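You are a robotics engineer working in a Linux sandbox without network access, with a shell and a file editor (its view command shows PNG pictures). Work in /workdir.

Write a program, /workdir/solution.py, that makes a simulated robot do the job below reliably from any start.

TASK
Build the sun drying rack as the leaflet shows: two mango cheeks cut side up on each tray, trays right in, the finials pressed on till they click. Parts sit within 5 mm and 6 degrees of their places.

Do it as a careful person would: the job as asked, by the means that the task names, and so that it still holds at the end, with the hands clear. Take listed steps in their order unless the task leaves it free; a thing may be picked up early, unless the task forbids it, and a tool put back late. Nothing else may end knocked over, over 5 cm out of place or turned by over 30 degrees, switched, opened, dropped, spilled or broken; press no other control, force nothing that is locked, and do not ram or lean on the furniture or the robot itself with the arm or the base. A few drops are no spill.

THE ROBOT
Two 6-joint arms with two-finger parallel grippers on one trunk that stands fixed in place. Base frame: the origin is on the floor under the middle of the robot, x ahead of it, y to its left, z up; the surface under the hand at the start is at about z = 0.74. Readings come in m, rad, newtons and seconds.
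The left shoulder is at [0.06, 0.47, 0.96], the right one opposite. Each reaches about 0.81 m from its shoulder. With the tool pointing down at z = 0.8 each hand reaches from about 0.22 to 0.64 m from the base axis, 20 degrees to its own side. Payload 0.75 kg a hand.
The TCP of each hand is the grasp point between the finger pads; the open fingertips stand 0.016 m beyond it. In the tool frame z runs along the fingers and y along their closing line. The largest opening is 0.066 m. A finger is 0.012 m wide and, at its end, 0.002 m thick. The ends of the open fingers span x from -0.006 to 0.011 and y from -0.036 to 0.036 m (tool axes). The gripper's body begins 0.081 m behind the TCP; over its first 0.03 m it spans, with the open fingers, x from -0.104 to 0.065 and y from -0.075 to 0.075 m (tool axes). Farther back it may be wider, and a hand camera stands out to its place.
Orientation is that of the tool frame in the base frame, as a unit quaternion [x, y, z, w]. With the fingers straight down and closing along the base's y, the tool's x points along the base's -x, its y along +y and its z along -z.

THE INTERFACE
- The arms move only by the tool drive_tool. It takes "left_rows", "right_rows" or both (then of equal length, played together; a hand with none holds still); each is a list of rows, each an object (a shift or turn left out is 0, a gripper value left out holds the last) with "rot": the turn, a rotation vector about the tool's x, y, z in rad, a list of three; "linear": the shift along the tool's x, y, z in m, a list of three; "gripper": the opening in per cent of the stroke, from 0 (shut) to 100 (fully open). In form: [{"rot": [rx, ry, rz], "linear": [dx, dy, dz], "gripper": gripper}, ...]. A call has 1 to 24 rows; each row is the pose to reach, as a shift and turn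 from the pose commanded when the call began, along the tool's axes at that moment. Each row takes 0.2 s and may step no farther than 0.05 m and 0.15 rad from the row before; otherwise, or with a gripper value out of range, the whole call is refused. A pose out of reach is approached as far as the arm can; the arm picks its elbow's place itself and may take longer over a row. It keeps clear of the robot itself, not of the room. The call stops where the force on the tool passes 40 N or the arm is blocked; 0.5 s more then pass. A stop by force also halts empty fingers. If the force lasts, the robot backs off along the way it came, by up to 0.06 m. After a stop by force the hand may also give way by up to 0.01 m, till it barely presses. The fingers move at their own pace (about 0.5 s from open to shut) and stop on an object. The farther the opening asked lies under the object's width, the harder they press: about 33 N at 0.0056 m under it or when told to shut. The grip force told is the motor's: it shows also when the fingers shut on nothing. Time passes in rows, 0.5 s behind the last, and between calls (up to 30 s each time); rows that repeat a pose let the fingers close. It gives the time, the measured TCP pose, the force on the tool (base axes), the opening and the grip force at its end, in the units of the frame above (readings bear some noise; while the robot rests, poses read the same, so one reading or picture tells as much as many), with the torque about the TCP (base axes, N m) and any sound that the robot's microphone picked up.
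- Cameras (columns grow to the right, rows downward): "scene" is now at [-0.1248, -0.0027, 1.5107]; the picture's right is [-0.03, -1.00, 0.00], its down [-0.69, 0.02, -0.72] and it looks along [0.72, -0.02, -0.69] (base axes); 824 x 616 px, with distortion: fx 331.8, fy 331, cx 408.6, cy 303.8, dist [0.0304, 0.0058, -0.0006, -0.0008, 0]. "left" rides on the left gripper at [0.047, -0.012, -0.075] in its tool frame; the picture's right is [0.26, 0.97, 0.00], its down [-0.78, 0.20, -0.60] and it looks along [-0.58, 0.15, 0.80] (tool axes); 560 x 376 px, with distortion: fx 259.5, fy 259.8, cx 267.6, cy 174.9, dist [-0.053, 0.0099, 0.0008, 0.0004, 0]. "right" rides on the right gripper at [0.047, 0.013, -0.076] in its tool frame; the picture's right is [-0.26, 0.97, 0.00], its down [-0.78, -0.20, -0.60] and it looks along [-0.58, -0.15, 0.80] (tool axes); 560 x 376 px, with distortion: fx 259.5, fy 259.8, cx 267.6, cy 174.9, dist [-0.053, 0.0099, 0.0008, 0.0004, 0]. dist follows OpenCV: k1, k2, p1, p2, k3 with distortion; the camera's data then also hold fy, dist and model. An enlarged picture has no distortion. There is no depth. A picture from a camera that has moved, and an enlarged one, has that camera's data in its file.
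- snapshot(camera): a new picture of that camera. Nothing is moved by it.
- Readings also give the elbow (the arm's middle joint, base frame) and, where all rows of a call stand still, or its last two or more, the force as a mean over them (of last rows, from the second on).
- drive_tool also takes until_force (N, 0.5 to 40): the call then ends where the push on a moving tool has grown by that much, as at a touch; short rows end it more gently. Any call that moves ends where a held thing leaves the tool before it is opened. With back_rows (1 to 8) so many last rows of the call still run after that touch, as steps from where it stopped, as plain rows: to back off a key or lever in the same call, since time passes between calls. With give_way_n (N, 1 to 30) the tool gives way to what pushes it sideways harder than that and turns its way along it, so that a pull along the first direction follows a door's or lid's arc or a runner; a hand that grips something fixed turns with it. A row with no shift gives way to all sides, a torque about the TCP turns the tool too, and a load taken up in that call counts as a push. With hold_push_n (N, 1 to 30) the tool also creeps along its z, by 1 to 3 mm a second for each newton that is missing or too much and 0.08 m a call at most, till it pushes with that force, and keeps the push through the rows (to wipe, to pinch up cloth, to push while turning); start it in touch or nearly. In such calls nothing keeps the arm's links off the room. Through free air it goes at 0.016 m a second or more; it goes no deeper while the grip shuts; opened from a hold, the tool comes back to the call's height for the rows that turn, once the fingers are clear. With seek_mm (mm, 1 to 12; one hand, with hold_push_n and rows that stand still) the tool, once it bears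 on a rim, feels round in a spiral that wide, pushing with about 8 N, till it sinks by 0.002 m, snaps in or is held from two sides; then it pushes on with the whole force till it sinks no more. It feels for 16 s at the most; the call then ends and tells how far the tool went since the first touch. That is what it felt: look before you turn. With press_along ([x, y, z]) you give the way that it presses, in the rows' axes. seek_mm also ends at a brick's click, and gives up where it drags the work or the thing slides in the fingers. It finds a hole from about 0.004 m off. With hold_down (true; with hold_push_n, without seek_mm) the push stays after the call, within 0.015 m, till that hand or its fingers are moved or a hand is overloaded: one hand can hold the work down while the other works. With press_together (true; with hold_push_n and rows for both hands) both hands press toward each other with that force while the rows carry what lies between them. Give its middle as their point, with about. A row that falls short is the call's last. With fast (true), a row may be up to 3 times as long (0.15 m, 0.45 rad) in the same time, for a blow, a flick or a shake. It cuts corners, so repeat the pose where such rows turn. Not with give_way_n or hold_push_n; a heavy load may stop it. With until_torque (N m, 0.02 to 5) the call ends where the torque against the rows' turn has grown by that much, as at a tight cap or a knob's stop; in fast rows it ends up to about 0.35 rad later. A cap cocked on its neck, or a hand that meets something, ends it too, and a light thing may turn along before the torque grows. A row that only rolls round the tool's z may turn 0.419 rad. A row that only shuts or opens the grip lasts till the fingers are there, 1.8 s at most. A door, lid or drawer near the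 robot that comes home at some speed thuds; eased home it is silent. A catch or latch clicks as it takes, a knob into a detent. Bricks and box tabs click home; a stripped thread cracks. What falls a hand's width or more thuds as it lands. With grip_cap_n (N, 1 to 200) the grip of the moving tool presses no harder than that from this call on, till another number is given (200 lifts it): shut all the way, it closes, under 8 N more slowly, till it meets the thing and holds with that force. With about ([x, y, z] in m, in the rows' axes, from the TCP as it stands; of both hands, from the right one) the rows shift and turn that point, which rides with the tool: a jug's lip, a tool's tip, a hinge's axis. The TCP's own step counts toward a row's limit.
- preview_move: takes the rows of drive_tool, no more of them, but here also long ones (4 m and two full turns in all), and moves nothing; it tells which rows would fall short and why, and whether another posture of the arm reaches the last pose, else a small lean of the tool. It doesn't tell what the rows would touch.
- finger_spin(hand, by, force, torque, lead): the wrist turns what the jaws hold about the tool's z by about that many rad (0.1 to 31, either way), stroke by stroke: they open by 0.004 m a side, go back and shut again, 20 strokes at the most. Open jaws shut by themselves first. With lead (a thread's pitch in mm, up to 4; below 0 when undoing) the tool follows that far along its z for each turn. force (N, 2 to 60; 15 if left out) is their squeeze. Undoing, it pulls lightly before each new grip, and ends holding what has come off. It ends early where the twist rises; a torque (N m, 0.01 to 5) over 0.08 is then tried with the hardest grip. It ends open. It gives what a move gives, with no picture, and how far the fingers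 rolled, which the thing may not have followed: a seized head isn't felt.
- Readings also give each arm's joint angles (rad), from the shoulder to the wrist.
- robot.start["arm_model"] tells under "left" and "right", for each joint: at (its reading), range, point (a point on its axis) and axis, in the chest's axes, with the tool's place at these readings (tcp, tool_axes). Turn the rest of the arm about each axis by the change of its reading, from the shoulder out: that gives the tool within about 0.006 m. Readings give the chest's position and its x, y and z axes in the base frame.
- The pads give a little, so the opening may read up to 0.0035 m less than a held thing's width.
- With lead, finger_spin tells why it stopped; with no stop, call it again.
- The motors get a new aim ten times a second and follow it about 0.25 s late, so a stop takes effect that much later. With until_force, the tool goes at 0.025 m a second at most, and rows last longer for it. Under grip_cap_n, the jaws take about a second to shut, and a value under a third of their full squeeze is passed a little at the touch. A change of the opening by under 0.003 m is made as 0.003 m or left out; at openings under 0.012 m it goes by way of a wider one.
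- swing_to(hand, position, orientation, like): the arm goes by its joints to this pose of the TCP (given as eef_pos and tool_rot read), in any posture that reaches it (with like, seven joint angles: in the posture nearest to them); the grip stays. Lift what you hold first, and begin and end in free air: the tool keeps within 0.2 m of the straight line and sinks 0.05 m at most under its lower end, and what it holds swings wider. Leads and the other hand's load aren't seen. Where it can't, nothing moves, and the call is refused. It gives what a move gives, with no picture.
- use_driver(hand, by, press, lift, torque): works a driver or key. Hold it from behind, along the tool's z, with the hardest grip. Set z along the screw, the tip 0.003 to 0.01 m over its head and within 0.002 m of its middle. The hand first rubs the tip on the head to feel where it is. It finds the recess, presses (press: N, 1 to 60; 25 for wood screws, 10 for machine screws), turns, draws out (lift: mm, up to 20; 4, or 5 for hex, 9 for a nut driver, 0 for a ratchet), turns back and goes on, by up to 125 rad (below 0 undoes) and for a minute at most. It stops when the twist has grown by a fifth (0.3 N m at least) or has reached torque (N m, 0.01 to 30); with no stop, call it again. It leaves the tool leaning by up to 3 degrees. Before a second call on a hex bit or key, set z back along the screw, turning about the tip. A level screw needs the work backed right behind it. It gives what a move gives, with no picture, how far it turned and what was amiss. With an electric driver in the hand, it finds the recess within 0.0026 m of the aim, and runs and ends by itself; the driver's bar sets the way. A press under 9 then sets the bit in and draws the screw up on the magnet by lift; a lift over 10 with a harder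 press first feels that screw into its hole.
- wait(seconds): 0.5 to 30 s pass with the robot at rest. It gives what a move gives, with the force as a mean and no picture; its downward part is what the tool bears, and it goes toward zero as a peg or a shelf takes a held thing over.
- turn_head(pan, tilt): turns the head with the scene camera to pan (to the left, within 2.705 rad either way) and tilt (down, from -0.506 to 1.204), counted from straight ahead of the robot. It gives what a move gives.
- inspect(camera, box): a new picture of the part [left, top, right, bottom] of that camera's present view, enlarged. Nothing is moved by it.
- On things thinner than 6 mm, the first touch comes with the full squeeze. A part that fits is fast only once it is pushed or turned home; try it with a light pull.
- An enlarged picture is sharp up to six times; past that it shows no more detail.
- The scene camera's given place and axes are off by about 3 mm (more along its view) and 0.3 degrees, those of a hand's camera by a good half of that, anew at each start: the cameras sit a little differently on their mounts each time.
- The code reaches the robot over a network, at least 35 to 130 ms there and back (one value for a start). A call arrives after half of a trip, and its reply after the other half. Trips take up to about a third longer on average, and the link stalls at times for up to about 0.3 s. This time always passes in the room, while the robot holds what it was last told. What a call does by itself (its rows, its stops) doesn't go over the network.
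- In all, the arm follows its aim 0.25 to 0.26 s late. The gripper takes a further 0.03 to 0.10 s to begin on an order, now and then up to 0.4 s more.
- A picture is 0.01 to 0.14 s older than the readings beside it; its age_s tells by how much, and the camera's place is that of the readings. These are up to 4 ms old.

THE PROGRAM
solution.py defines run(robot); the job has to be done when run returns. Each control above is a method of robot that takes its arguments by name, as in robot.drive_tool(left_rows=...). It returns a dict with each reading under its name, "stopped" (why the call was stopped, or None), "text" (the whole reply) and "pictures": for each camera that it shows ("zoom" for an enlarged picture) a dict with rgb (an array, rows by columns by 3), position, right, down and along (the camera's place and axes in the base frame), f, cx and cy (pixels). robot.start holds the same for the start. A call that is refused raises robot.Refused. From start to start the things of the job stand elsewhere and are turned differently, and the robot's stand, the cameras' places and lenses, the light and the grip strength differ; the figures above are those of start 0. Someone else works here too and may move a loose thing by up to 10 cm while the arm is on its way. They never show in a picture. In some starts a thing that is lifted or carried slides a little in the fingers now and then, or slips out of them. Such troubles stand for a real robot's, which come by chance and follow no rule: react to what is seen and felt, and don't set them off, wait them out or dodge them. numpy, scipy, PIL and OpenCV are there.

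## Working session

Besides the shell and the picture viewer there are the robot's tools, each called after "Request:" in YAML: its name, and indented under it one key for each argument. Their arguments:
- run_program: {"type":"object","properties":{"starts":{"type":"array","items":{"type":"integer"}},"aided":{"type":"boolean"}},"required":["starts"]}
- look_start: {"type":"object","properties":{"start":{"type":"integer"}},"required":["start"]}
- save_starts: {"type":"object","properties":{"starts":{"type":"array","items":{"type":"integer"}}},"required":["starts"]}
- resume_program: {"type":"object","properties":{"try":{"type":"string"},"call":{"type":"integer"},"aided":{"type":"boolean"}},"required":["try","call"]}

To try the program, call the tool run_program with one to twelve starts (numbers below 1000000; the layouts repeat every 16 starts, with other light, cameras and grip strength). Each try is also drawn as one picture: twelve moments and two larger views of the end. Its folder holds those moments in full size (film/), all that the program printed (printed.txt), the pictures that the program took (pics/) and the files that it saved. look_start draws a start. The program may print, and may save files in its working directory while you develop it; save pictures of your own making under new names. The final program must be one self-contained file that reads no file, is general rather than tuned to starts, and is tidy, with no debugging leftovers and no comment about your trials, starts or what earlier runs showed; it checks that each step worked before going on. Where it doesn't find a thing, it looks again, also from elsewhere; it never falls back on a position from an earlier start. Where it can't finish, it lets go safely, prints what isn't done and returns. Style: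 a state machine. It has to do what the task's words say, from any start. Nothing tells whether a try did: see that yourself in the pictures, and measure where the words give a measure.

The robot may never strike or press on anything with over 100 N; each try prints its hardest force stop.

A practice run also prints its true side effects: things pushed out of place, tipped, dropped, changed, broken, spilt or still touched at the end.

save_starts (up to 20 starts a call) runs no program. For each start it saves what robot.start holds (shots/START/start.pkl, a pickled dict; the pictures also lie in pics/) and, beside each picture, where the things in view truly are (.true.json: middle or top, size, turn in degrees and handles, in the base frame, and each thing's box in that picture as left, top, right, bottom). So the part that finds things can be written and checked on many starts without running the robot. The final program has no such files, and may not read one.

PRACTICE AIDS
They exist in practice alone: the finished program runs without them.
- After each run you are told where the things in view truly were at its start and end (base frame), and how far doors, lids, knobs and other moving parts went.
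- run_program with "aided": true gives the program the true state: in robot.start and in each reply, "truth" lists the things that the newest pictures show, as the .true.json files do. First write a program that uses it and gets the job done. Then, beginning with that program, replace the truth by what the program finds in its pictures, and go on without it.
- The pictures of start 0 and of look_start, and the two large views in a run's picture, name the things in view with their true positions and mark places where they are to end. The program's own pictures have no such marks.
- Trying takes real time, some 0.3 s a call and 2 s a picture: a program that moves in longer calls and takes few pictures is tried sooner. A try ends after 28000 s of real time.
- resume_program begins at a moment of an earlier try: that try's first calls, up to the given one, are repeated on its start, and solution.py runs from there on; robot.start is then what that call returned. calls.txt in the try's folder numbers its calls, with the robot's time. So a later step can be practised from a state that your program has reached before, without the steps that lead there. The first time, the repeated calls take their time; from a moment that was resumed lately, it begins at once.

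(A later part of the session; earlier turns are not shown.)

```bash
cd /workdir && cat src/g_build.py && cat src/h_job.py
```

```text
# ---------------------------------------------------------------- the leaflet's steps

# Places in the base's frame, and the cheeks' places in a tray's frame.
LADDER_PLACES = [planar(0, 0.065, 0.010), planar(0, -0.065, 0.010, np.pi)]
TRAY_PLACES = [shift(-0.017, 0, 0.038 + 0.046 * level) for level in range(3)]
ROOF_PLACE = shift(z=0.174)
FINIAL_PLACES = [shift(x, y, 0.184) for x in (0.046, -0.046) for y in (-0.065, 0.065)]
LOADING_PLACE = shift(x=-0.167)
CHEEK_PLACES = [shift(0.0165, y, 0.004) for y in (0.027, -0.027)]
PIN_TOP, PEG = 0.195, 0.013
TRAY_END = 0.0695 * EX
# The spread of each kind's pose in its place.
PLAY = {"ladder": np.array([0.0015, 0.0015, 0.003, 0.015, 0.015, 0.01]),
        "tray": np.array([0.004, 0.001, 0.0005, 0.003, 0.003, 0.01]),
        "roof": np.array([0.0015, 0.0015, 0.003, 0.015, 0.015, 0.01]),
        "finial": np.array([0.001, 0.001, 0.003, 0.01, 0.01, 0])}
PRESS_FORCES = (13, 19, 25, 30)


class Builder(Hands):
    """The single steps of the assembly."""

    def __init__(self, robot):
        super().__init__(robot)
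        self.clicked, self.presses = set(), Counter()

    def find(self, kind, T, *limits):
        """The part of this kind that lies at T, or None."""
        return next((part for part in self.all(kind) if part.is_at(T, *limits)), None)

    def nearest(self, kind, T):
        if not self.loose(kind):
            raise Trouble(f"a {kind} lies where it can't be taken from")
        return min(self.loose(kind), key=lambda part: norm(part.at - T[:3, 3]))

    def hover(self, arm, place, offset, distance, *lines):
        """Brings the held part near its place, and the other camera to sight lines (heading, elevation) on it.

        Returns the points that are worth watching."""
        self.carry(arm, self.base.T @ offset @ place)
        points = np.r_[corners(arm.held), corners(arm.held, self.base.T @ place)]
        self.watch(arm, points, [(SIDE[arm.hand] * heading, elevation, distance) for heading, elevation in lines])
        return points

    def enter(self, arm, onto, place, mates, points):
        """Lowers the held part past the place where its mates (pegs or holes) meet those of the part onto.

        Where it comes to rest on their chamfers, it is eased towards their middle."""
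        middle = shift(*np.mean(mates, 0))
        for _ in range(3):
            self.align(arm, onto, shift(z=0.004) @ place, points, 0.0013, middle, height=0.45)
            self.move_held(arm, onto.T @ shift(z=-0.008) @ place, 0.02, free=False)
            for depth in (0.009, 0.010, 0.011, None):
                self.watch(arm, points)
                log("  entered", mm(inv(onto.T @ place) @ arm.held.T), arm.reply[arm.hand + "_wrist_force"])
                off = apply(inv(onto.T) @ arm.held.T, mates) - apply(place, mates)
                if off[:, 2].max() < -0.0035 and norm(off[:, :2], axis=1).max() < 0.003:
                    return
                if not depth or norm(off[:, :2], axis=1).max() > 0.004:
                    break
                arm.nudge(onto.T @ shift(*-0.7 * off.mean(0)[:2], -depth) @ place @ inv(arm.grip), free=False)
            self.lift(arm, 0.016)
        raise Trouble(f"the {arm.held.kind} does not go into its place")

    def leave_at(self, arm, place, points):
        """Lets the held part go, and looks with both cameras whether it is in its place."""
        part = arm.held
        self.release(arm, self.base.T @ place, 0.012)
        count, share = self.locate([self.picture(self.other(arm), points), self.picture(arm)], {part: PLAY[part.kind]})
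        log("  confirm", self.robot.n, part.kind, count, round(share, 2), mm(inv(self.base.T @ place) @ part.T))
        if share < 0.4 or not part.is_at(self.base.T @ place):
            raise Trouble(f"the {part.kind} is not in its place")

    def point_at(self, part, touches, offset, choice=0):
        """Brings the shut fingers of one hand near the part, for one of the touches. Returns the arm and the touch."""
        plans = self.options(part, part.T, touches)
        if not plans:
            raise Trouble(f"the {part.kind} is out of the fingertips' reach")
        _, arm, touch, _, _ = plans[choice % len(plans)]
        self.make_way(arm, part.T @ touch.T)
        self.travel(arm, part.T @ offset @ touch.T, 0)
        self.recheck(part, self.picture(arm), 0.25)
        return arm, touch

    # -- ladders

    def fetch_ladder(self, ladder, goal):
        """Lifts a ladder. One that has to turn round is stood on the mat half way, between the loosened fingers."""
        if self.plan(ladder, goal):
            return self.fetch(ladder, goal)

        def swings(first, second):
            same = first.arm is second.arm and first.grasp.T[:3, 1] @ second.grasp.T[:3, 1] > 0.9
            return same and first.arm.line(second.there @ first.grasp.T, second.there @ second.grasp.T)

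        first, second = self.stopover(ladder, goal, GRASPS["rung"], swings) or (None, None)
        if not first:
            raise Trouble("no way to turn the ladder round", ladder)
        arm = first.arm
        log("turn via", mm(inv(self.base.T) @ first.there), mm(first.grasp.T), mm(second.grasp.T))
        self.pick(arm, ladder, first.grasp)
        self.lift(arm, 0.028)
        self.lower(arm, first.there)
        arm.load = {}
        arm.set_fingers(arm.width + 0.005)
        ladder.T = planar(*ladder.at[:2], MAT_Z, yaw_of(ladder.T))
        arm.slide(ladder.T @ second.grasp.T, 0.07)
        arm.settle(ladder.T @ second.grasp.T, 0.002)
        self.close_on(arm, ladder, second.grasp)
        self.lift(arm, 0.028)
        return arm

    def spare_ladders(self):
        return [ladder for ladder in self.all("ladder") if not any(map(ladder.is_at, self.base.T @ LADDER_PLACES))]

    def holder_places(self):
        """The places of a ladder in the holders, either way round."""
        return [inv(self.base.T) @ holder.T @ IN_HOLDER @ planar(0, 0, 0, turn)
                for turn in (np.pi, 0) for holder in self.all("holder")]

    def is_free(self, place, ladder):
        ignore = (ladder, *self.all("base", "holder", "mat"))
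        return self.gap(placed(self.base.T @ place, ladder.shape.balls), ignore) > 0

    def stand_ladder(self, ladder, place):
        arm = self.holder() or self.fetch_ladder(ladder, self.base.T @ place)
        lines = ((15, 20), (70, 20)) if place[1, 3] * SIDE[arm.hand] < 0 else ((0, 30), (32, 18))
        points = self.hover(arm, place, shift(z=0.024), 0.28, *lines)
        self.enter(arm, self.base, shift(z=PEG) @ place, [-0.046 * EX, 0.046 * EX], points)
        self.move_held(arm, self.base.T @ shift(z=-0.001) @ place, 0.02, free=False)
        self.leave_at(arm, place, points)

    # -- trays and cheeks

    def in_the_way(self):
        """The small parts that lie on the loading place."""
        area = Part("tray", self.base.T @ LOADING_PLACE)
        found = []
        for part in self.loose("cheek") + self.loose("finial"):
            balls = placed(inv(area.T) @ part.T, part.shape.balls) * [1, 1, 0, 0]
            if area.shape.distance(balls[:, :3], balls[:, 3], 1) < 0.010:
                found.append(part)
        return found, area

    def tray_on(self, place):
        """The tray whose far end lies on these ledges, however far in, or None."""
        offsets = ((tray, apply(inv(self.base.T @ place) @ tray.T, TRAY_END) - 0.02 * EX) for tray in self.all("tray"))
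        return next((tray for tray, offset in offsets if np.all(np.abs(offset) < (0.065, 0.025, 0.02))), None)

    def bring_tray(self, tray):
        place = self.base.T @ LOADING_PLACE
        self.set_down(self.fetch(tray, place), place)

    def slide_in(self, tray, place):
        """Takes the tray by its knob and slides it along the ledges till its front bar meets the posts."""
        if not self.plan(tray, self.base.T @ place):
            self.bring_tray(tray)
        arm = self.fetch(tray, self.base.T @ place)
        points = self.hover(arm, place, shift(-0.127, 0, 0.003), 0.26, (40, 40), (80, 15))
        self.align(arm, self.base, place @ shift(-0.115, 0, 0.003), points, 0.0016, shift(x=0.065))
        for x, z in ((-0.075, 0.003), (-0.012, 0.002), (0, 0.0005), (0.0005, 0)):
            self.move_held(arm, self.base.T @ place @ shift(x, 0, z), 0.04, free=False)
            self.watch(arm, points)
            depth = apply(inv(self.base.T @ place), tray.at)[0]
            log("  in", x, mm(inv(self.base.T @ place) @ tray.T), arm.reply[arm.hand + "_wrist_force"])
            if depth < x - 0.008:
                raise Trouble("the tray sticks")
            if depth > -0.0015:
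                break
        self.leave_at(arm, place, points)

    def push_in(self, tray, place):
        """Pushes on the knob of a tray that stands out a little, with the tip of the shut fingers."""
        arm, touch = self.point_at(tray, GRASPS["tray front"], shift(x=-0.018))
        arm.settle(tray.T @ shift(x=-0.008) @ touch.T, 0.0015)
        for beyond in (0.0005, 0.002, 0.004):
            arm.slide(self.base.T @ place @ shift(x=beyond) @ touch.T, 0.02, free=False)
            reached = apply(inv(self.base.T @ place) @ arm.tool() @ inv(touch.T), 0 * EX)[0]
            log("  pushed", beyond, reached)
            if reached > -0.001:
                break
        arm.slide(self.base.T @ place @ shift(x=-0.02) @ touch.T, 0.04, free=False)
        self.shift_with_riders(tray, self.base.T @ place)
        self.check_rack()
        if not tray.is_at(self.base.T @ place):
            raise Trouble("the tray does not go right in")

    def draw_out(self, tray):
        """Draws the tray out of the rack and sets it on the loading place."""
        place = self.base.T @ LOADING_PLACE
        plan = self.plan(tray, place)
        if not plan:
            raise Trouble("the tray's knob is out of reach")
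        self.check_bare(self.other(plan.arm), tray, place)
        self.pick(plan.arm, tray, plan.grasp)
        tray.origins = [place]
        level = planar(*apply(tray.T, TRAY_END), yaw_of(tray.T)) @ shift(*-TRAY_END)
        self.move_held(plan.arm, level @ shift(-0.004, 0, 0.003), 0.03, free=False)
        self.withdraw(plan.arm)
        self.put_down(plan.arm, place)

    def withdraw(self, arm):
        """Takes the hand clear: with a tray that is between the ladders to the front, else upwards."""
        x, y, z = apply(inv(self.base.T), (arm.held or self.base).at)
        if arm.held in self.all("tray") and x > -0.135 and abs(y) < 0.02 and z > BASE_TOP:
            self.move_held(arm, self.base.T @ shift(-0.177, 0, z + 0.001), 0.05, free=False)
        else:
            self.back_off(arm, (0.03, 0), (0.02, 0.015), (0.01, 0.025), free=False)

    def lay_cheek(self, tray, place, cheek):
        self.put_down(self.fetch(cheek, tray.T @ place), tray.T @ place, tray)

    # -- roof and finials

    def ladder_at(self, side):
        """The ladder on the left (side > 0) or on the right, and the base's frame counted from it."""
        place = LADDER_PLACES[int(side < 0)]
        return self.find("ladder", self.base.T @ place), inv(place)

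    def lay_roof(self):
        """The ladders may lean, so the roof is tipped and threaded onto the pins of one, then of the other."""
        arm = self.fetch(self.all("roof")[0], self.base.T @ ROOF_PLACE)
        first = SIDE[arm.hand]
        points = self.hover(arm, ROOF_PLACE, shift(z=0.036), 0.25, (65, 30))
        for side in (first, -first):
            ladder, frame = self.ladder_at(side)
            tipped = shift(0, 0.065 * side, PIN_TOP) @ pose(rx(rad(5) * -first)) @ shift(y=-0.065 * side)
            self.enter(arm, ladder, frame @ tipped, [(x, 0.065 * side, 0) for x in (-0.046, 0.046)], points)
        self.move_held(arm, self.base.T @ shift(z=0.008) @ ROOF_PLACE, 0.02, free=False)
        self.move_held(arm, self.base.T @ ROOF_PLACE, 0.02, free=False)
        self.leave_at(arm, ROOF_PLACE, points)

    def finial_on(self, place):
        return self.find("finial", self.base.T @ shift(z=0.003) @ place, 0.008, 25)

    def set_finial(self, pin):
        """Sets a finial on the pin, where it rests just short of its seat."""
        place = FINIAL_PLACES[pin]
        side = np.sign(place[1, 3])
        spare = [part for part in self.all("finial") if part not in map(self.finial_on, FINIAL_PLACES)]
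        finial = max(spare, key=lambda part: part.at[2] + 0.1 * side * part.at[1])
        arm = self.fetch(finial, self.base.T @ place)
        points = self.hover(arm, place, shift(z=0.023), 0.20, (75, 20))
        ladder, frame = self.ladder_at(side)
        self.enter(arm, ladder, frame @ shift(z=PIN_TOP - place[2, 3]) @ place, [0 * EZ], points)
        self.clicked = self.clicked | {pin} if arm.snapped else self.clicked - {pin}
        self.leave_at(arm, place, points)

    def press_finial(self, pin):
        """Presses on the middle of the finial's top with the tip of the shut fingers, harder and harder till it clicks."""
        place = FINIAL_PLACES[pin]
        finial, (ladder, frame) = self.finial_on(place), self.ladder_at(place[1, 3])
        finial.T = ladder.T @ frame @ place @ shift(z=0.0013)
        self.presses[pin] += 1
        arm, grasp = self.point_at(finial, GRASPS["finial top"], shift(z=0.018), 2 * (self.presses[pin] - 1))
        T, arm.sound = finial.T @ grasp.T, ""
        log("press", arm.hand, mm(inv(self.base.T) @ T))
        with suppress(Trouble):
            for force in PRESS_FORCES:
                for _ in range(3):
                    if not arm.sound and arm.miss(T) > 0.0022:
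                        arm.slide(shift(z=0.006) @ T, 0.04)
                        arm.settle(shift(z=0.006) @ T, 0.0012)
                        arm.slide(T, 0.02, free=False)
                        log("  touch", mm(inv(T) @ arm.tool()))
                if not arm.sound:
                    arm.press(finial.at, force)
                    log("  pressed", force, arm.snapped, mm(inv(T) @ arm.tool()), arm.reply[arm.hand + "_wrist_force"])
        if not arm.snapped:
            raise Trouble("the finial did not click")
        self.clicked.add(pin)
        self.back_off(arm, (0.02, 0.005), (0.012, 0.02))

    def check_rack(self):
        """Looks at the rack from both sides and measures anew how it stands and how far in its trays are."""
        points = np.r_[corners(self.base), corners(self.base, shift(z=0.18) @ self.base.T)]
        views = []
        for arm in (self.left, self.right):
            with suppress(Trouble):
                self.rest(self.other(arm))
                views += self.views_of(arm, points, [(-SIDE[arm.hand] * heading, 28, 0.36) for heading in (15, 55)])
        if not views:
            raise Trouble("the rack can't be looked at")
        self.locate(views, {self.base: AT_REST})
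        parts = self.racked("ladder", "tray", "roof", "finial")
        shares = fit(views, self.parts, {part: PLAY[part.kind] for part in parts}, (0.0003, 0.001), borne=self.borne)
        log("  rack", self.robot.n, mm(inv(self.all("mat")[0].T) @ self.base.T), [(p.kind, shares[p][0], round(float(shares[p][1]), 2), mm(inv(self.base.T) @ p.T)) for p in parts])
        gone = [part for part in parts if shares[part][0] > 25 and shares[part][1] < 0.3]
        if gone:
            raise Trouble(f"a {gone[0].kind} is no longer in the rack", *gone, *(r for part in gone for r in self.riders(part)))


# ---------------------------------------------------------------- the state machine

MOST_STEPS, MOST_TROUBLES_IN_A_ROW, MOST_PRESSES = 130, 7, 5


class Job(Builder):
    """Each state is a method that does and checks one step; the next one follows from what the cameras last showed."""

    def __init__(self, robot):
        super().__init__(robot)
        self.trouble, self.ladder_place = None, None
        self.fitted = set()
        self.rack_in_doubt, self.rack_checked = False, False

    def next_state(self):
        """The method to run and its arguments, or None when the rack is finished."""
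        if self.trouble:
            return self.recover,
        if not self.base:
            return self.survey,
        if self.rack_in_doubt:
            return self.check_rack,
        if self.holder():
            arm = self.holder()
            carries_on = arm.held.kind == "ladder" and self.ladder_place is not None
            return (self.stand_ladder, arm.held, self.ladder_place) if carries_on else (self.put_back, arm)
        if self.missing():
            return self.search,
        for place in LADDER_PLACES:
            if not self.find("ladder", self.base.T @ place):
                return self.ladder_state(place)
        for level, place in enumerate(TRAY_PLACES):
            if not self.tray_done(place):
                return self.tray_state(level, place)
        if not self.find("roof", self.base.T @ ROOF_PLACE):
            return self.lay_roof,
        for pin, place in enumerate(FINIAL_PLACES):
            if not self.finial_on(place):
                return self.set_finial, pin
            if pin not in self.clicked and self.presses[pin] < MOST_PRESSES:
                return self.press_finial, pin
        return None if self.rack_checked else (self.check_rack,)

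    def ladder_state(self, place):
        """A fallen ladder goes first: to its place or into a holder, after being laid on the base if no one grip serves."""
        spare = sorted(self.spare_ladders(), key=lambda ladder: norm(ladder.at - self.base.at) - tilt_of(ladder.T))
        ways = [(ladder, target) for ladder in spare for target in [place] + self.holder_places() * ladder.fallen
                if self.is_free(target, ladder)]
        for ladder, self.ladder_place in ways:
            if self.plan(ladder, self.base.T @ self.ladder_place):
                return self.stand_ladder, ladder, self.ladder_place
        for ladder, self.ladder_place in ways:
            if not ladder.fallen:
                return self.stand_ladder, ladder, self.ladder_place
            plans = self.stopover(ladder, self.base.T @ self.ladder_place)
            if plans:
                self.ladder_place = None
                return self.move, ladder, plans[0]
        raise Trouble("no way to bring a ladder to its place", *spare)

    def tray_state(self, level, place):
        """A tray is fitted first, then drawn out to where the fingers have room for its cheeks, and slid in again."""
        (blocking, area), tray = self.in_the_way(), self.tray_on(place)
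        if tray and tray.is_at(self.base.T @ place, 0.03) and not self.empty_places(tray):
            return self.push_in, tray, place
        if blocking:
            return self.move_aside, blocking, [area]
        if tray:
            self.fitted.add(level)
            return self.draw_out, tray
        tray = self.nearest("tray", area.T)
        if level not in self.fitted or not self.empty_places(tray):
            return self.slide_in, tray, place
        if not tray.is_at(area.T, 0.012, 8):
            return self.bring_tray, tray
        astray = [cheek for cheek in self.riders(tray) if not any(cheek.is_at(T) for T in tray.T @ CHEEK_PLACES)]
        empty = self.empty_places(tray)
        if len(astray) > 1 or astray and not empty:
            return self.move_aside, astray, [area]
        cheek = astray[0] if astray else self.nearest("cheek", tray.T @ empty[0])
        return self.lay_cheek, tray, min(empty, key=lambda place: norm(apply(tray.T, place[:3, 3]) - cheek.at)), cheek

    def empty_places(self, tray):
        return [place for place in CHEEK_PLACES if not self.find("cheek", tray.T @ place)]

    def tray_done(self, place):
        tray = self.find("tray", self.base.T @ place)
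        return tray and not self.empty_places(tray)

    def search(self):
        for look in (self.look_near_lost, self.look_round):
            views = self.missing() and look()
            if views:
                self.find_again(views)
        if self.missing():
            raise Trouble(f"a {self.missing()[0]} was not found")
        self.lost = []

    def recover(self):
        """Takes the hands clear of what they may touch, and forgets the parts that are lost or may have been knocked."""
        lost = list(self.trouble.lost)
        if any(part.kind == "ladder" for part in lost):
            lost, self.rack_in_doubt = lost + self.spare_ladders(), True
        for arm in (self.left, self.right):
            if self.base and np.all(np.abs(apply(inv(self.base.T), arm.tool()[:3, 3])) < (0.13, 0.12, 0.25)):
                self.rack_in_doubt = True
            with suppress(Trouble):
                if not arm.held and arm.opening > 0.003 and arm.reply[arm.hand + "_gripper_force"] > 2:
                    arm.set_fingers(arm.opening + 0.01)
                if arm.held or self.gap(arm.balls()) < 0.02:
                    self.withdraw(arm)
        self.lost += [part for part in self.parts if part in lost and part not in {**self.left.load, **self.right.load}]
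        self.parts = [part for part in self.parts if part not in self.lost]

    def undone(self):
        if not self.base:
            return ["the whole rack"]
        steps = [("a ladder", self.find("ladder", self.base.T @ place)) for place in LADDER_PLACES]
        steps += [(f"tray {level + 1} with its cheeks", self.tray_done(place)) for level, place in enumerate(TRAY_PLACES)]
        steps += [("the roof", self.find("roof", self.base.T @ ROOF_PLACE))]
        steps += [("a finial", self.finial_on(place) and pin in self.clicked) for pin, place in enumerate(FINIAL_PLACES)]
        return [name for name, done in steps if not done]

    def let_go(self, arm):
        """Puts the held part back, or else lowers it onto whatever lies under it."""
        with suppress(Trouble):
            return self.put_back(arm)
        if arm.held:
            with suppress(Trouble):
                self.move_held(arm, self.resting(arm.held.kind, arm.held.T), 0.025, free=False, until_force=12)
        if arm.held:
            self.release(arm, arm.held.T)

    def finish(self):
        """Lets go of whatever is still held, takes the hands away and says what is not done."""
        for arm in 2 * (self.left, self.right):
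            with suppress(Exception):
                if arm.held:
                    self.let_go(arm)
                self.rest(arm)
        print("Not done: " + ", ".join(self.undone()) if self.undone() else "The rack is built.")

    def run(self):
        troubles = 0
        for _ in range(MOST_STEPS):
            action = None
            try:
                action, *arguments = self.next_state() or (None,)
                if not action or troubles > MOST_TROUBLES_IN_A_ROW and action != self.recover:
                    break
                checkpoint(self, action.__name__)
                action(*arguments)
                self.trouble = None
                troubles *= action in (self.recover, self.search, self.check_rack, self.put_back)
            except Exception as error:
                log("TROUBLE", self.robot.n, error if isinstance(error, Trouble) else "BUG " + traceback.format_exc())
                self.trouble, troubles = error if isinstance(error, Trouble) else Trouble(repr(error)), troubles + 1
            self.rack_checked = action == self.check_rack
            self.rack_in_doubt &= not self.rack_checked
        self.finish()
```

```bash
cd /workdir && cat src/x12.py && cat src/z_dev.py && cat src/x5.py
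```

```text
# ---- experiment: stepwise press
def trial(self, point, mode, F):
    start, rest = self.tool(), self.goal - self.expected_lag(self.goal)
    J = jacobian(self.hand, self.q); J = J[:3] + np.cross(J[3:].T, point - start[:3, 3]).T
    C = J / STIFFNESS @ J.T
    push, out = np.zeros(3), []
    aim = lambda f: forward(self.hand, rest + J.T @ (push - f * EZ) / STIFFNESS)
    for f in (4, 8, 12, 16, 20, 24, 28):
        self.command([aim(f)])
        drift = apply(self.tool() @ inv(start), point) - point; d = F.T @ drift * 1e3
        out.append(f"{d[0]:.1f},{d[1]:.1f},{d[2]:.1f}{self.reply.get('heard') or ''}")
        if mode == "gain": push -= 0.7 * np.linalg.solve(C, drift * [1, 1, 0])
        if norm(drift) > 0.0035: break
    self.command([aim(f / 2), aim(0)])
    print(" ".join(out), self.reply.get("heard") or "")
    return C
def run(robot):
    w = restore(robot, *RESUME); tap = w.robot
    place = FINIAL_PLACES[1]
    finial, (ladder, frame) = w.finial_on(place), w.ladder_at(place[1, 3])
    finial.T = ladder.T @ frame @ place @ shift(z=0.0013)
    arm, grasp = w.point_at(finial, GRASPS["finial top"], shift(z=0.018), 0)
    T0 = finial.T @ grasp.T; F = np.c_[np.cross(T0[:3, 1], EZ), T0[:3, 1], EZ]
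    for opening, fw, y in CASES:
        T = shift(*F @ [fw, y, 0] / 1000) @ T0
        arm.slide(shift(z=0.008) @ T, 0.04)
        if abs(arm.opening - opening / 1000) > 0.002: arm.set_fingers(opening / 1000)
        for _ in range(3):
            arm.slide(shift(z=0.006) @ T, 0.04)
            arm.settle(shift(z=0.006) @ T, 0.0012)
            arm.slide(T, 0.02, free=False)
            if arm.miss(T) < 0.0022: break
        print(round(arm.opening * 1e3, 1), "at", (F.T @ (arm.tool() - T0)[:3, 3] * 1e3).round(1), end=" ")
        C = trial(arm, finial.at, "step", F)
        if arm.sound: break
    print((F.T @ C @ F * 1e3).round(2).tolist())
    dump(tap)
CASES = [(6, 2, -3), (6, 2, -2), (6, 0, -3)]
# ---- development only
import pickle, time, zlib, base64, io, traceback
LOG, VIEWS, T0 = open("log.txt", "w"), [], time.time()
np.set_printoptions(precision=3, suppress=True, linewidth=200)
def log(*a):
    print(*a, file=LOG, flush=True)
def mm(T):
    v = untwist(T); return f"[{' '.join(f'{x*1e3:.1f}' for x in v[:3])} | {' '.join(f'{x:.1f}' for x in np.degrees(v[3:]))}]"
class Tap:
    def __init__(s, robot, first=0):
        s.robot, s.start, s.n, s.calls, s.Refused = robot, robot.start, first, [], robot.Refused
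    def __getattr__(s, name):
        def call(**kw):
            r = getattr(s.robot, name)(**kw); s.n += 1
            s.calls.append((s.n, name, kw, {k: v for k, v in r.items() if k != "pictures"}))
            extra = [x for x in r["text"].split("\n") if not x.startswith(("left_", "right_", "chest", "head", "t:")) and "joints allow" not in x and "stops so far" not in x]
            if extra and name == "drive_tool": log("   #", s.n, r.get("t"), extra)
            return r
        return call
_picture = World.picture
def picture(self, arm, around=None):
    v = _picture(self, arm, around)
    v.entry = dict(n=self.robot.n, hand=arm.hand, q=v.q, T=v.T, model=v.T, white=v.white, scene=None, cover=zlib.compress(v.covered.tobytes()),
                   lens=dict(f=v.focal[0], fy=v.focal[1], cx=v.centre[0] + .5, cy=v.centre[1] + .5, dist=v.distortion))
    VIEWS.append(v.entry); return v
World.picture = picture
_fit = fit
def fit(views, scene, free, *a, **k):
    r = _fit(views, scene, free, *a, **k)
    for v in views: v.entry.update(scene=[(p.kind, p.T.copy()) for p in scene], T=v.T, white=v.white)
    return r
def dump(tap):
    pickle.dump((VIEWS, tap.calls), open("log.pkl", "wb"))

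def checkpoint(w, name):
    robots = [(o, o.robot) for o in (w, w.left, w.right)]
    tap = w.robot
    for o, _ in robots: o.robot = None
    class P(pickle.Pickler):
        def persistent_id(s, o):
            if isinstance(o, Shape): return ("shape", [k for k in SHAPES if SHAPES[k] is o][0])
            if isinstance(o, type) and o.__name__ in globals() and globals()[o.__name__] is o: return ("class", o.__name__)
    b = io.BytesIO(); P(b).dump(w)
    for o, r in robots: o.robot = r
    import resource; log("   rss", resource.getrusage(resource.RUSAGE_SELF).ru_maxrss // 1024) if name == "check_rack" else 0
    open(f"ck_{tap.n:04d}_{name}.pkl", "wb").write(b.getvalue()); log("== checkpoint", tap.n, name, "t", max(w.right.reply["t"], w.left.reply["t"]), round(time.time() - T0))
def restore(robot, data, n):
    class U(pickle.Unpickler):
        def persistent_load(s, k): return SHAPES[k[1]] if k[0] == "shape" else globals()[k[1]]
    w = U(io.BytesIO(zlib.decompress(base64.b64decode(data)))).load(); tap = Tap(robot, n)
    for o in (w, w.left, w.right): o.robot = tap
    return w
RESUME = None
def run(robot):
    w = restore(robot, *RESUME) if RESUME else Job(Tap(robot)); tap = w.robot
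    for k, v in dict(rounds=1, presses=Counter(), trouble=None, lost=[], clicked=set(), rack_in_doubt=False, rack_checked=False).items(): vars(w).setdefault(k, v)
    for a in (w.left, w.right): vars(a).setdefault("sound", ""); vars(a).setdefault("origins", []); vars(a).setdefault("grasp", GRASPS["finial"][0])
    try:
        w.run()
    except Exception as e:
        print("ended by", repr(e)); log(traceback.format_exc())
    dump(tap)
```

```bash
cd /workdir && cat src/f_skills.py
```

```text
# ---------------------------------------------------------------- handling parts

# The spread of a part's pose between the pads (tool axes); a finial turns there most easily.
PADS = shift(0.002, 0, 0.010)
IN_HAND = {kind: np.array([0.003, 0.0015, 0.003, 0.03, 0.25 if kind == "finial" else 0.06, 0.03]) for kind in KIT}
GRIP_FORCE = {"cheek": 4}
FULL_FORCE = 200
# The least bend of the elbow that leaves reach for corrections.
ELBOW_AT_GOAL = 0.64


class Grasp:
    """A tool pose in a part's frame: point lies depth behind the fingertips and below their middle line (all in mm)."""

    def __init__(self, point, R, depth, width, cost=0.0, slack=14, below=0):
        self.T = pose(R, np.array(point) / 1000) @ shift(-0.002 - below / 1000, 0, depth / 1000 - 0.016)
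        self.width, self.cost = width / 1000, cost
        self.opening = min(STROKE, (width + slack) / 1000)


def make_grasps():
    leans = [(lean, spin) for lean in range(-60, 61, 5) for spin in (0, 180)]
    return {
        "pin": [Grasp((-46, 0, 175), fingers(yaw, lean), 7, 7.4, abs(lean - 40) / 40 + abs(yaw - 20) / 60)
                for yaw in range(0, 61, 10) for lean in range(30, 76, 5)],
        "rung": [Grasp((0, 0, 154), fingers(0, lean, spin), 11, 14, abs(lean) / 60) for lean, spin in leans],
        "face": [Grasp((0, 0, 154.2), fingers(side + lean, 90, spin + 90), 4.5 - abs(lean) / 20, 17.5, 1 + abs(lean) / 60, 13)
                 for lean, spin in leans for side in (90, -90) if lean % 10 == 0],
        "tray": [Grasp((-57.5, 0, 11), fingers(0, lean, spin), 6 - abs(lean) / 30, 20, abs(lean - 20) / 100 + spin / 400)
                 for lean, spin in leans],
        "tray rim": [Grasp((x, y, 10), fingers(0, lean, spin), 6 - abs(lean) / 8, 4, 2 + abs(x) / 50, 12)
                     for x in (0, -15, 30) for y in (-55, 55) for lean, spin in leans if lean in (-15, 0, 15)],
        "cheek": [Grasp((x, 0, 20), fingers(0, lean, spin), 8, width, abs(lean) / 40 + abs(x) / 10, 12)
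                  for x, width in ((0, 42), (13, 41), (-13, 41), (22, 37), (-22, 37)) for lean, spin in leans
                  if not x or lean % 15 == 0],
        "roof": [Grasp((0, 0, 21), fingers(yaw, lean, spin), 7 - abs(lean) / 30, width, abs(lean) / 100, 12)
                 for lean, spin in leans for yaw, width in ((0, 48), (90, 13))],
        "finial": [Grasp((0, 0, 13.5), fingers(yaw, lean), 6 - lean / 30, 20, lean / 60)
                   for yaw in range(0, 360, 15) for lean in (0, 15, 30, 40, 45, 50, 54, 57, 66, 75)]
        + [Grasp((0, 0, 7.5), fingers(yaw, lean, spin), 4.5, 20, 1) for yaw in range(0, 360, 15)
           for lean in (125, 135, 145) for spin in (0, 180)],
        "tray front": [Grasp((-69.5, 0, 9), fingers(yaw, lean), 0, 0, abs(lean - 60) / 30 + abs(yaw) / 40, 0, -5)
                       for yaw in range(-30, 31, 15) for lean in range(45, 81, 5)],
        "finial top": [Grasp((0, 0, 20), fingers(yaw, lean), 0, 0, abs(lean - 45) / 30, 0, 6)
                       for yaw in range(0, 360, 15) for lean in (35, 45, 52, 58, 63, 68)],
    }


GRASPS = make_grasps()
GRASPS["ladder"] = GRASPS["pin"] + GRASPS["rung"] + GRASPS["face"]
Plan = namedtuple("Plan", "cost arm grasp here there")


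def strain(q):
    """A cost for postures that are nearly stretched or have a nearly straight wrist."""
    return max(0, 0.8 - q[2]) * 6 + max(0, 0.3 - q[4]) * 6


def drawn_back(tool, up, back):
    """The tool's pose moved back along the fingers, and upwards as far as that keeps them off what lies between them."""
    return tool @ shift(*up * tool[2, :3] * [1, 0, 1] - back * EZ)


def footprint(image, shape, T, corner):
    """Draws what the shape at T covers from above into a map with that corner."""
    cells = (apply(T, shape.points)[:, :2] - corner) / MAP_STEP
    return cv2.fillConvexPoly(image, cv2.convexHull(np.round(cells[:, ::-1]).astype(np.int32)), 1)


class Hands(World):
    """Picking up, carrying, watching and putting down."""

    # -- choosing how

    def reach_cost(self, arm, part, T, grasp, elbow=0.5):
        """What it costs to hold the part by the grasp at T and above it, with the elbow bent that much; may be infinite."""
        qs = []
        for up in (0, 0.025):
            qs.append(arm.joints_for(shift(z=up) @ T @ grasp.T))
            if qs[-1] is None or qs[-1][2] < elbow or np.any((qs[-1] < JOINT_LOW + 0.12) | (qs[-1] > JOINT_HIGH - 0.04)):
                return np.inf
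        balls = arm.balls(qs[0], grasp.opening)
        body, moving = balls[2 * len(FINGER_BALLS):], (part, *self.riders(part))
        gap = min(self.gap(body, moving), part.shape.distance(apply(inv(T), body[:, :3]), body[:, 3], 1),
                  self.gap(balls, (*moving, *self.all("mat"))) + 0.003)
        return max(strain(q) + arm.dread(q) for q in qs) + max(0, 0.010 - gap) * 100 if gap > 0.002 else np.inf

    def options(self, part, T, grasps=None, elbow=0.5):
        """Every way to hold the part at T, the cheapest first."""
        plans = (Plan(grasp.cost + self.reach_cost(arm, part, T, grasp, elbow), arm, grasp, T, T)
                 for arm in (self.right, self.left) for grasp in grasps or GRASPS[part.kind])
        return sorted((plan for plan in plans if plan.cost < np.inf), key=lambda plan: plan.cost)

    def cheapest(self, part, plans, T):
        """The cheapest of the plans whose hold also serves with the part at T and on the way between, or None."""
        best, least = None, np.inf
        for cost, arm, grasp, here, _ in plans:
            for there in part.like_poses(T) if cost < least else ():
                turn = norm(untwist(inv(here) @ there)[3:])
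                total = cost + 0.1 * turn + self.reach_cost(arm, part, there, grasp)
                ends = [shift(z=0.025) @ P @ grasp.T for P in (here, there)]
                if total < least and not (turn < rad(170) and arm.line(*ends, inv(grasp.T))):
                    total += np.inf if part.kind in KEPT_LEVEL else 1.5
                if total < least and all(self.approach(arm, part, P, grasp) is not None for P in (here, there)):
                    best, least = Plan(total, arm, grasp, here, there), total
        return best

    def plan(self, part, goal, grasps=None):
        """How to take the part from where it is (there) to the goal (here) in one grip, or None."""
        return self.cheapest(part, self.options(part, goal, grasps, ELBOW_AT_GOAL), part.T)

    def free_places(self, part, turn_step, towards, keep_off=(), attitude=np.eye(4)):
        """Clear poses on the mat for the part, those that lie on the way from it towards a point first."""
        taken = 1 - footprint(np.zeros(MAP_SIZE, np.uint8), SHAPES["mat"], self.base.T, MAP_CORNER)
        for other in (*self.parts, *keep_off):
            if other is not part and other.kind != "mat":
                footprint(taken, other.shape, other.T, MAP_CORNER)
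        clear = cv2.distanceTransform(1 - taken, cv2.DIST_L2, 5) * MAP_STEP
        found, symmetry = [], part.symmetry if tilt_of(attitude) < 0.1 else 1
        for yaw in yaw_of(self.base.T) + rad(np.arange(0, 360 / symmetry, turn_step)):
            outline = footprint(np.zeros((121, 121), np.uint8), part.shape, planar(0, 0, 0, yaw) @ attitude, -60 * MAP_STEP)
            cells = cv2.erode(clear, outline).reshape(26, 10, 52, 10).transpose(0, 2, 1, 3).reshape(26, 52, 100)
            for i, j in np.argwhere(cells.max(2) >= 0.012):
                at = MAP_CORNER + MAP_STEP * (np.array([i, j]) * 10 + divmod(cells[i, j].argmax(), 10))
                detour = norm(at - part.at[:2]) + 1.5 * norm(at - towards[:2])
                found.append((detour - 8 * min(cells[i, j].max(), 0.03), planar(*at, MAT_Z, yaw) @ attitude))
        return [T for _, T in sorted(found, key=lambda item: item[0])]

    def spots_for(self, part, towards):
        """Where the part may be set down for a while: on the mat, a finial also on the roof, and a fallen ladder on the base."""
        if part.kind == "ladder" and part.fallen:
            spots = [self.base.T @ planar(x, y, BASE_TOP, rad(yaw)) @ attitude for x in (-0.03, -0.01)
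                     for y in (-0.05, -0.02, 0.02) for yaw in range(0, 360, 30) for attitude in LADDER_LAID_FLAT]
            return [T for T in spots if self.gap(placed(T, part.shape.balls), (part, self.base)) > 0.008]
        if part.kind == "finial" and tilt_of(part.T) > rad(135):
            return self.free_places(part, 45, towards, attitude=FINIAL_ON_ITS_SIDE)
        perches = [roof.T @ shift(0, y, 0.009) for roof in self.racked("roof") for y in (0.065, -0.065) if part.kind == "finial"]
        return self.free_places(part, 30, towards) + perches

    def stopover(self, part, goal, grasps=None, suits=lambda first, second: True):
        """Plans from where the part is to a spot where it can change grips, and from the goal back to that spot; or None."""
        starts, ends, found = self.options(part, part.T, grasps), self.options(part, goal, grasps, ELBOW_AT_GOAL), []
        for spot in self.spots_for(part, goal[:3, 3]) if starts else ():
            second = self.cheapest(part, ends, spot)
            first = second and self.cheapest(part, [plan for plan in starts if suits(plan, second)], spot)
            if first:
                found.append((first.cost + second.cost + 0.05 * len(found), first, second))
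                if len(found) > 10:
                    break
        return min(found, key=lambda item: item[0])[1:] if found else None

    # -- taking and leaving

    def fetch(self, part, goal):
        """Lifts the part with a grip that serves at the goal, after setting it down once if it needs that."""
        plan = self.plan(part, goal)
        if not plan:
            plans = self.stopover(part, goal)
            if plans:
                self.move(part, plans[0])
            else:
                self.make_room(part)
            plan = self.plan(part, goal)
        if not plan:
            raise Trouble(f"no grip on the {part.kind} serves", part)
        part.T = plan.there
        self.pick(plan.arm, part, plan.grasp)
        self.lift(plan.arm, 0.028)
        return plan.arm

    def move(self, part, plan):
        self.pick(plan.arm, part, plan.grasp)
        self.lift(plan.arm, 0.028)
        self.set_down(plan.arm, plan.there)

    def move_aside(self, parts, keep_off):
        """Sets one of the parts down on a free place."""
        for allowance in (1, np.inf):
            for part in parts:
                starts = self.options(part, part.T, GRASPS[part.kind] + GRASPS.get(part.kind + " rim", []))
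                for spot in self.free_places(part, 45, part.at, keep_off)[:150] if starts else ():
                    plan = self.cheapest(part, starts, spot)
                    if plan and plan.cost < starts[0].cost + allowance:
                        return self.move(part, plan)
        raise Trouble(f"a {parts[0].kind} can't be moved out of the way", *parts)

    def make_room(self, part):
        """Parts a part from what hems in the place where it is gripped, by moving that or the part itself."""
        spot = (part.T @ GRASPS[part.kind][0].T)[:3, 3]
        gaps = {other: other.shape.distance(apply(inv(other.T), [spot]), np.zeros(1), 1)
                for other in self.loose(*KIT) if other is not part and other.kind != "ladder"}
        neighbours = sorted((other for other in gaps if gaps[other] < 0.05), key=gaps.get)
        self.move_aside([*neighbours, part], [Part("tray", planar(*spot))])

    def approach(self, arm, part, T, grasp):
        """The pose that the fingers come from to the part at T: back along the tool and above it. None if there is no room."""
        tool, ignore = T @ grasp.T, (part, *self.riders(part), *self.all("mat"))
        for up, back in ((0.016, 0.026), (0.03, 0.01), (0.006, 0.035), (0.035, 0), (0.024, 0)):
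            near = drawn_back(tool, up, back)
            path = arm.line(tool, near)
            if path and min(self.gap(arm.balls(q, grasp.opening), ignore) for q in path) > -0.002:
                return near

    def pick(self, arm, part, grasp):
        """Closes the fingers on the part, after one more look from close by."""
        near = self.approach(arm, part, part.T, grasp)
        if near is None:
            raise Trouble(f"no room to reach the {part.kind}")
        self.make_way(arm, part.T @ grasp.T)
        self.travel(arm, near, grasp.opening)
        log("pick", part.kind, arm.hand, "grasp", mm(grasp.T))
        self.recheck(part, self.picture(arm))
        T = part.T @ grasp.T
        arm.slide(between(T, arm.tool(arm.goal), 0.5), 0.05)
        arm.settle(between(T, arm.tool(arm.goal), 1), 0.002, tries=1)
        arm.slide(T, 0.03)
        arm.settle(T, 0.002, tries=2)
        log("  at grasp", mm(inv(T) @ arm.tool()))
        self.close_on(arm, part, grasp)

    def close_on(self, arm, part, grasp):
        """Shuts the fingers and notes how the part lies in them: they centre it and turn it along their pads."""
        riders = {rider: inv(part.T) @ rider.T for rider in self.riders(part)}
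        arm.set_fingers(0, GRIP_FORCE.get(part.kind, FULL_FORCE))
        log("  closed", arm.opening, arm.reply[arm.hand + "_gripper_force"], mm(inv(part.T @ grasp.T) @ arm.tool()))
        if abs(arm.opening + 0.0015 - grasp.width) > 0.004:
            arm.set_fingers(grasp.opening)
            raise Trouble(f"the fingers missed the {part.kind}", part, *riders)
        grip = twist(untwist(inv(arm.tool()) @ part.T @ grasp.T) * [1, 0, 1, 0.5, 1, 0.5]) @ inv(grasp.T)
        arm.load, arm.width = {part: grip, **{rider: grip @ T for rider, T in riders.items()}}, arm.opening
        part.origins, arm.grasp, arm.sound = [part.T], grasp, ""
        arm.carry_along()

    def make_way(self, arm, T):
        """Sends the other arm to rest if it is near the arm with its tool at T."""
        q = arm.joints_for(T)
        if q is not None and apart(arm.balls(q, STROKE), self.other(arm).balls()) < 0.07:
            self.rest(self.other(arm))

    @staticmethod
    def move_held(arm, T, speed=0.05, **options):
        """Moves the held part straight to T."""
        arm.slide(T @ inv(arm.grip), speed, **options)

    def lift(self, arm, height):
        self.move_held(arm, shift(z=height) @ arm.tool(arm.goal) @ arm.grip)

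    def carry(self, arm, T):
        self.make_way(arm, T @ inv(arm.grip))
        self.travel(arm, T @ inv(arm.grip), speed=0.11)

    def lower(self, arm, T, onto=None):
        """Carries the held part over T, checks the grip and the part that it goes onto, and lowers it till it bears."""
        self.carry(arm, shift(z=0.02) @ T)
        view = self.picture(arm)
        self.measure(arm, [view], {})
        if onto:
            T = inv(onto.T) @ T
            self.recheck(onto, view)
            T = onto.T @ T
        self.move_held(arm, shift(z=0.006) @ T, 0.04)
        arm.settle(shift(z=0.006) @ T @ inv(arm.grip), 0.0015, arm.grip)
        self.move_held(arm, shift(z=-0.0005) @ T, 0.025, free=False)
        log("  lowered", mm(inv(T) @ arm.held.T), arm.reply[arm.hand + "_wrist_force"])

    def put_down(self, arm, T, onto=None):
        part = arm.held
        self.lower(arm, T, onto)
        self.release(arm, pose(rz(yaw_of(part.T @ inv(T))) @ T[:3, :3], (*part.at[:2], T[2, 3])))
        self.recheck(part, self.picture(arm))
        log("  put", mm(inv(T) @ part.T))

    def set_down(self, arm, T):
        if T[2, 3] < MAT_Z + 0.015:
            self.check_bare(self.other(arm), arm.held, T)
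        self.put_down(arm, T)

    def put_back(self, arm):
        """Sets the held part down where it was taken from, or else on a free spot that this grip can reach."""
        part, grasp = arm.held, copy(arm.grasp)
        grasp.T = inv(arm.grip)
        spots = [T for T in part.origins if tilt_of(T) < 0.05 and T[2, 3] < MAT_Z + 0.003]
        spots += [T for spot in self.spots_for(part, part.at) for T in part.like_poses(spot)]
        part.origins = []
        for T in spots:
            if self.reach_cost(arm, part, T, grasp, 0.6) < np.inf and (
                    part.kind not in KEPT_LEVEL or arm.line(arm.tool(), shift(z=0.02) @ T @ grasp.T, arm.grip)):
                return self.set_down(arm, T)
        raise Trouble(f"there is no place to set the {part.kind} down")

    def recheck(self, part, view, doubt=1.0):
        """Touches up the place of a part that lies at rest, and makes sure that it is still there."""
        before, riders = part.T, self.riders(part)
        count, share = self.locate([view], {part: upright(part, doubt * AT_REST), **{rider: AT_REST / 3 for rider in riders}})
        log("  recheck", self.robot.n, part.kind, count, round(share, 2), mm(inv(before) @ part.T))
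        if share < (0.5 if part.is_at(before, 0.005, 10) else 0.75) and count >= 12:
            raise Trouble(f"the {part.kind} is not where it was", part, *riders)

    def check_bare(self, eye, part, T):
        """Makes sure that nothing has come to lie on the mat where the part is to stand at T."""
        cells = np.argwhere(footprint(np.zeros(MAP_SIZE, np.uint8), part.shape, T, MAP_CORNER))
        points = np.c_[MAP_CORNER + MAP_STEP * cells, np.full(len(cells), MAT_Z)]
        try:
            view = self.views_from_home(eye, corners(part, T))[0]
        except Trouble:
            return
        self.locate([view])
        for known in self.all("base", *KIT):
            view.cover(corners(known), 0.004)
        strange = points[view.sees(points) & (norm(view.colours_at(view.project(points))[:, 1:], axis=1) > 0.22)]
        log("  bare", self.robot.n, len(points), view.sees(points).sum(), len(strange))
        if len(strange) > 25:
            suspects = [other for other in self.loose(*KIT) if other is not part and norm(other.at - strange.mean(0)) < 0.17]
            raise Trouble("something has been moved", *suspects)

    def release(self, arm, T, slack=0.008):
        """Leaves the held part at T: opens the fingers a little and draws them off."""
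        self.shift_with_riders(arm.held, T)
        arm.load = {}
        arm.set_fingers(min(STROKE, arm.width + slack), FULL_FORCE)
        self.back_off(arm, (0.016, 0.022), (0.026, 0.005), (0.006, 0.03))

    @staticmethod
    def back_off(arm, *steps, **options):
        """Takes the first of the steps (up, and back along the tool) that is in reach."""
        for up, back in steps:
            away = shift(z=up) @ arm.tool() @ shift(z=-back) if arm.held else drawn_back(arm.tool(), up, back)
            if arm.line(arm.tool(arm.goal), away):
                return arm.slide(away, 0.05, **options)

    # -- watching

    def measure(self, arm, views, free):
        """Fits what the arm holds to the views. With nothing else free, the grip is only touched up."""
        part, before = arm.held, arm.held.T
        arm.carry_along()
        spread = adjoint(inv(arm.grip) @ PADS) * IN_HAND[part.kind] * (1 if free else 0.2)
        count, share = self.locate(views, {part: spread, **free})
        arm.note_load(arm.load)
        log("  measure", self.robot.n, count, round(share, 2), "moved", mm(inv(before) @ part.T), "bias", mm(inv(arm.tool()) @ inv(arm.bias) @ arm.tool()), *(("base", mm(inv(self.all("mat")[0].T) @ self.base.T)) if free else ()))
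        if share < 0.35 and count > 20:
            raise Trouble(f"the {part.kind} is not seen in the fingers")

    def watch(self, arm, points, sights=()):
        """Measures how the held part lies, with its own hand's camera and the other one's; from new sights, the rack too."""
        views = self.views_of(self.other(arm), points, sights) + [self.picture(arm)]
        self.measure(arm, views, {part: AT_REST / 3 for part in (self.base, *self.riders(arm.held)) if sights})

    def align(self, arm, onto, place, points, within, about, height=1.0):
        """Brings the held part, or the frame about in it, to a place that is counted from the part onto."""
        miss = 0
        for _ in range(5):
            self.move_held(arm, onto.T @ place)
            arm.settle(onto.T @ place @ inv(arm.grip), 0.7 * within, arm.grip @ about, height=height)
            self.watch(arm, points)
            log("  align", mm(inv(onto.T @ place) @ arm.held.T), [mm(inv(self.base.T) @ l.T) for l in self.racked("ladder")])
            before, miss = miss, arm.miss(onto.T @ place @ inv(arm.grip), arm.grip @ about, height)
            if miss < within:
                break
            if min(before, miss) > 0.0045:
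                raise Trouble(f"something holds up the {arm.held.kind}")
```

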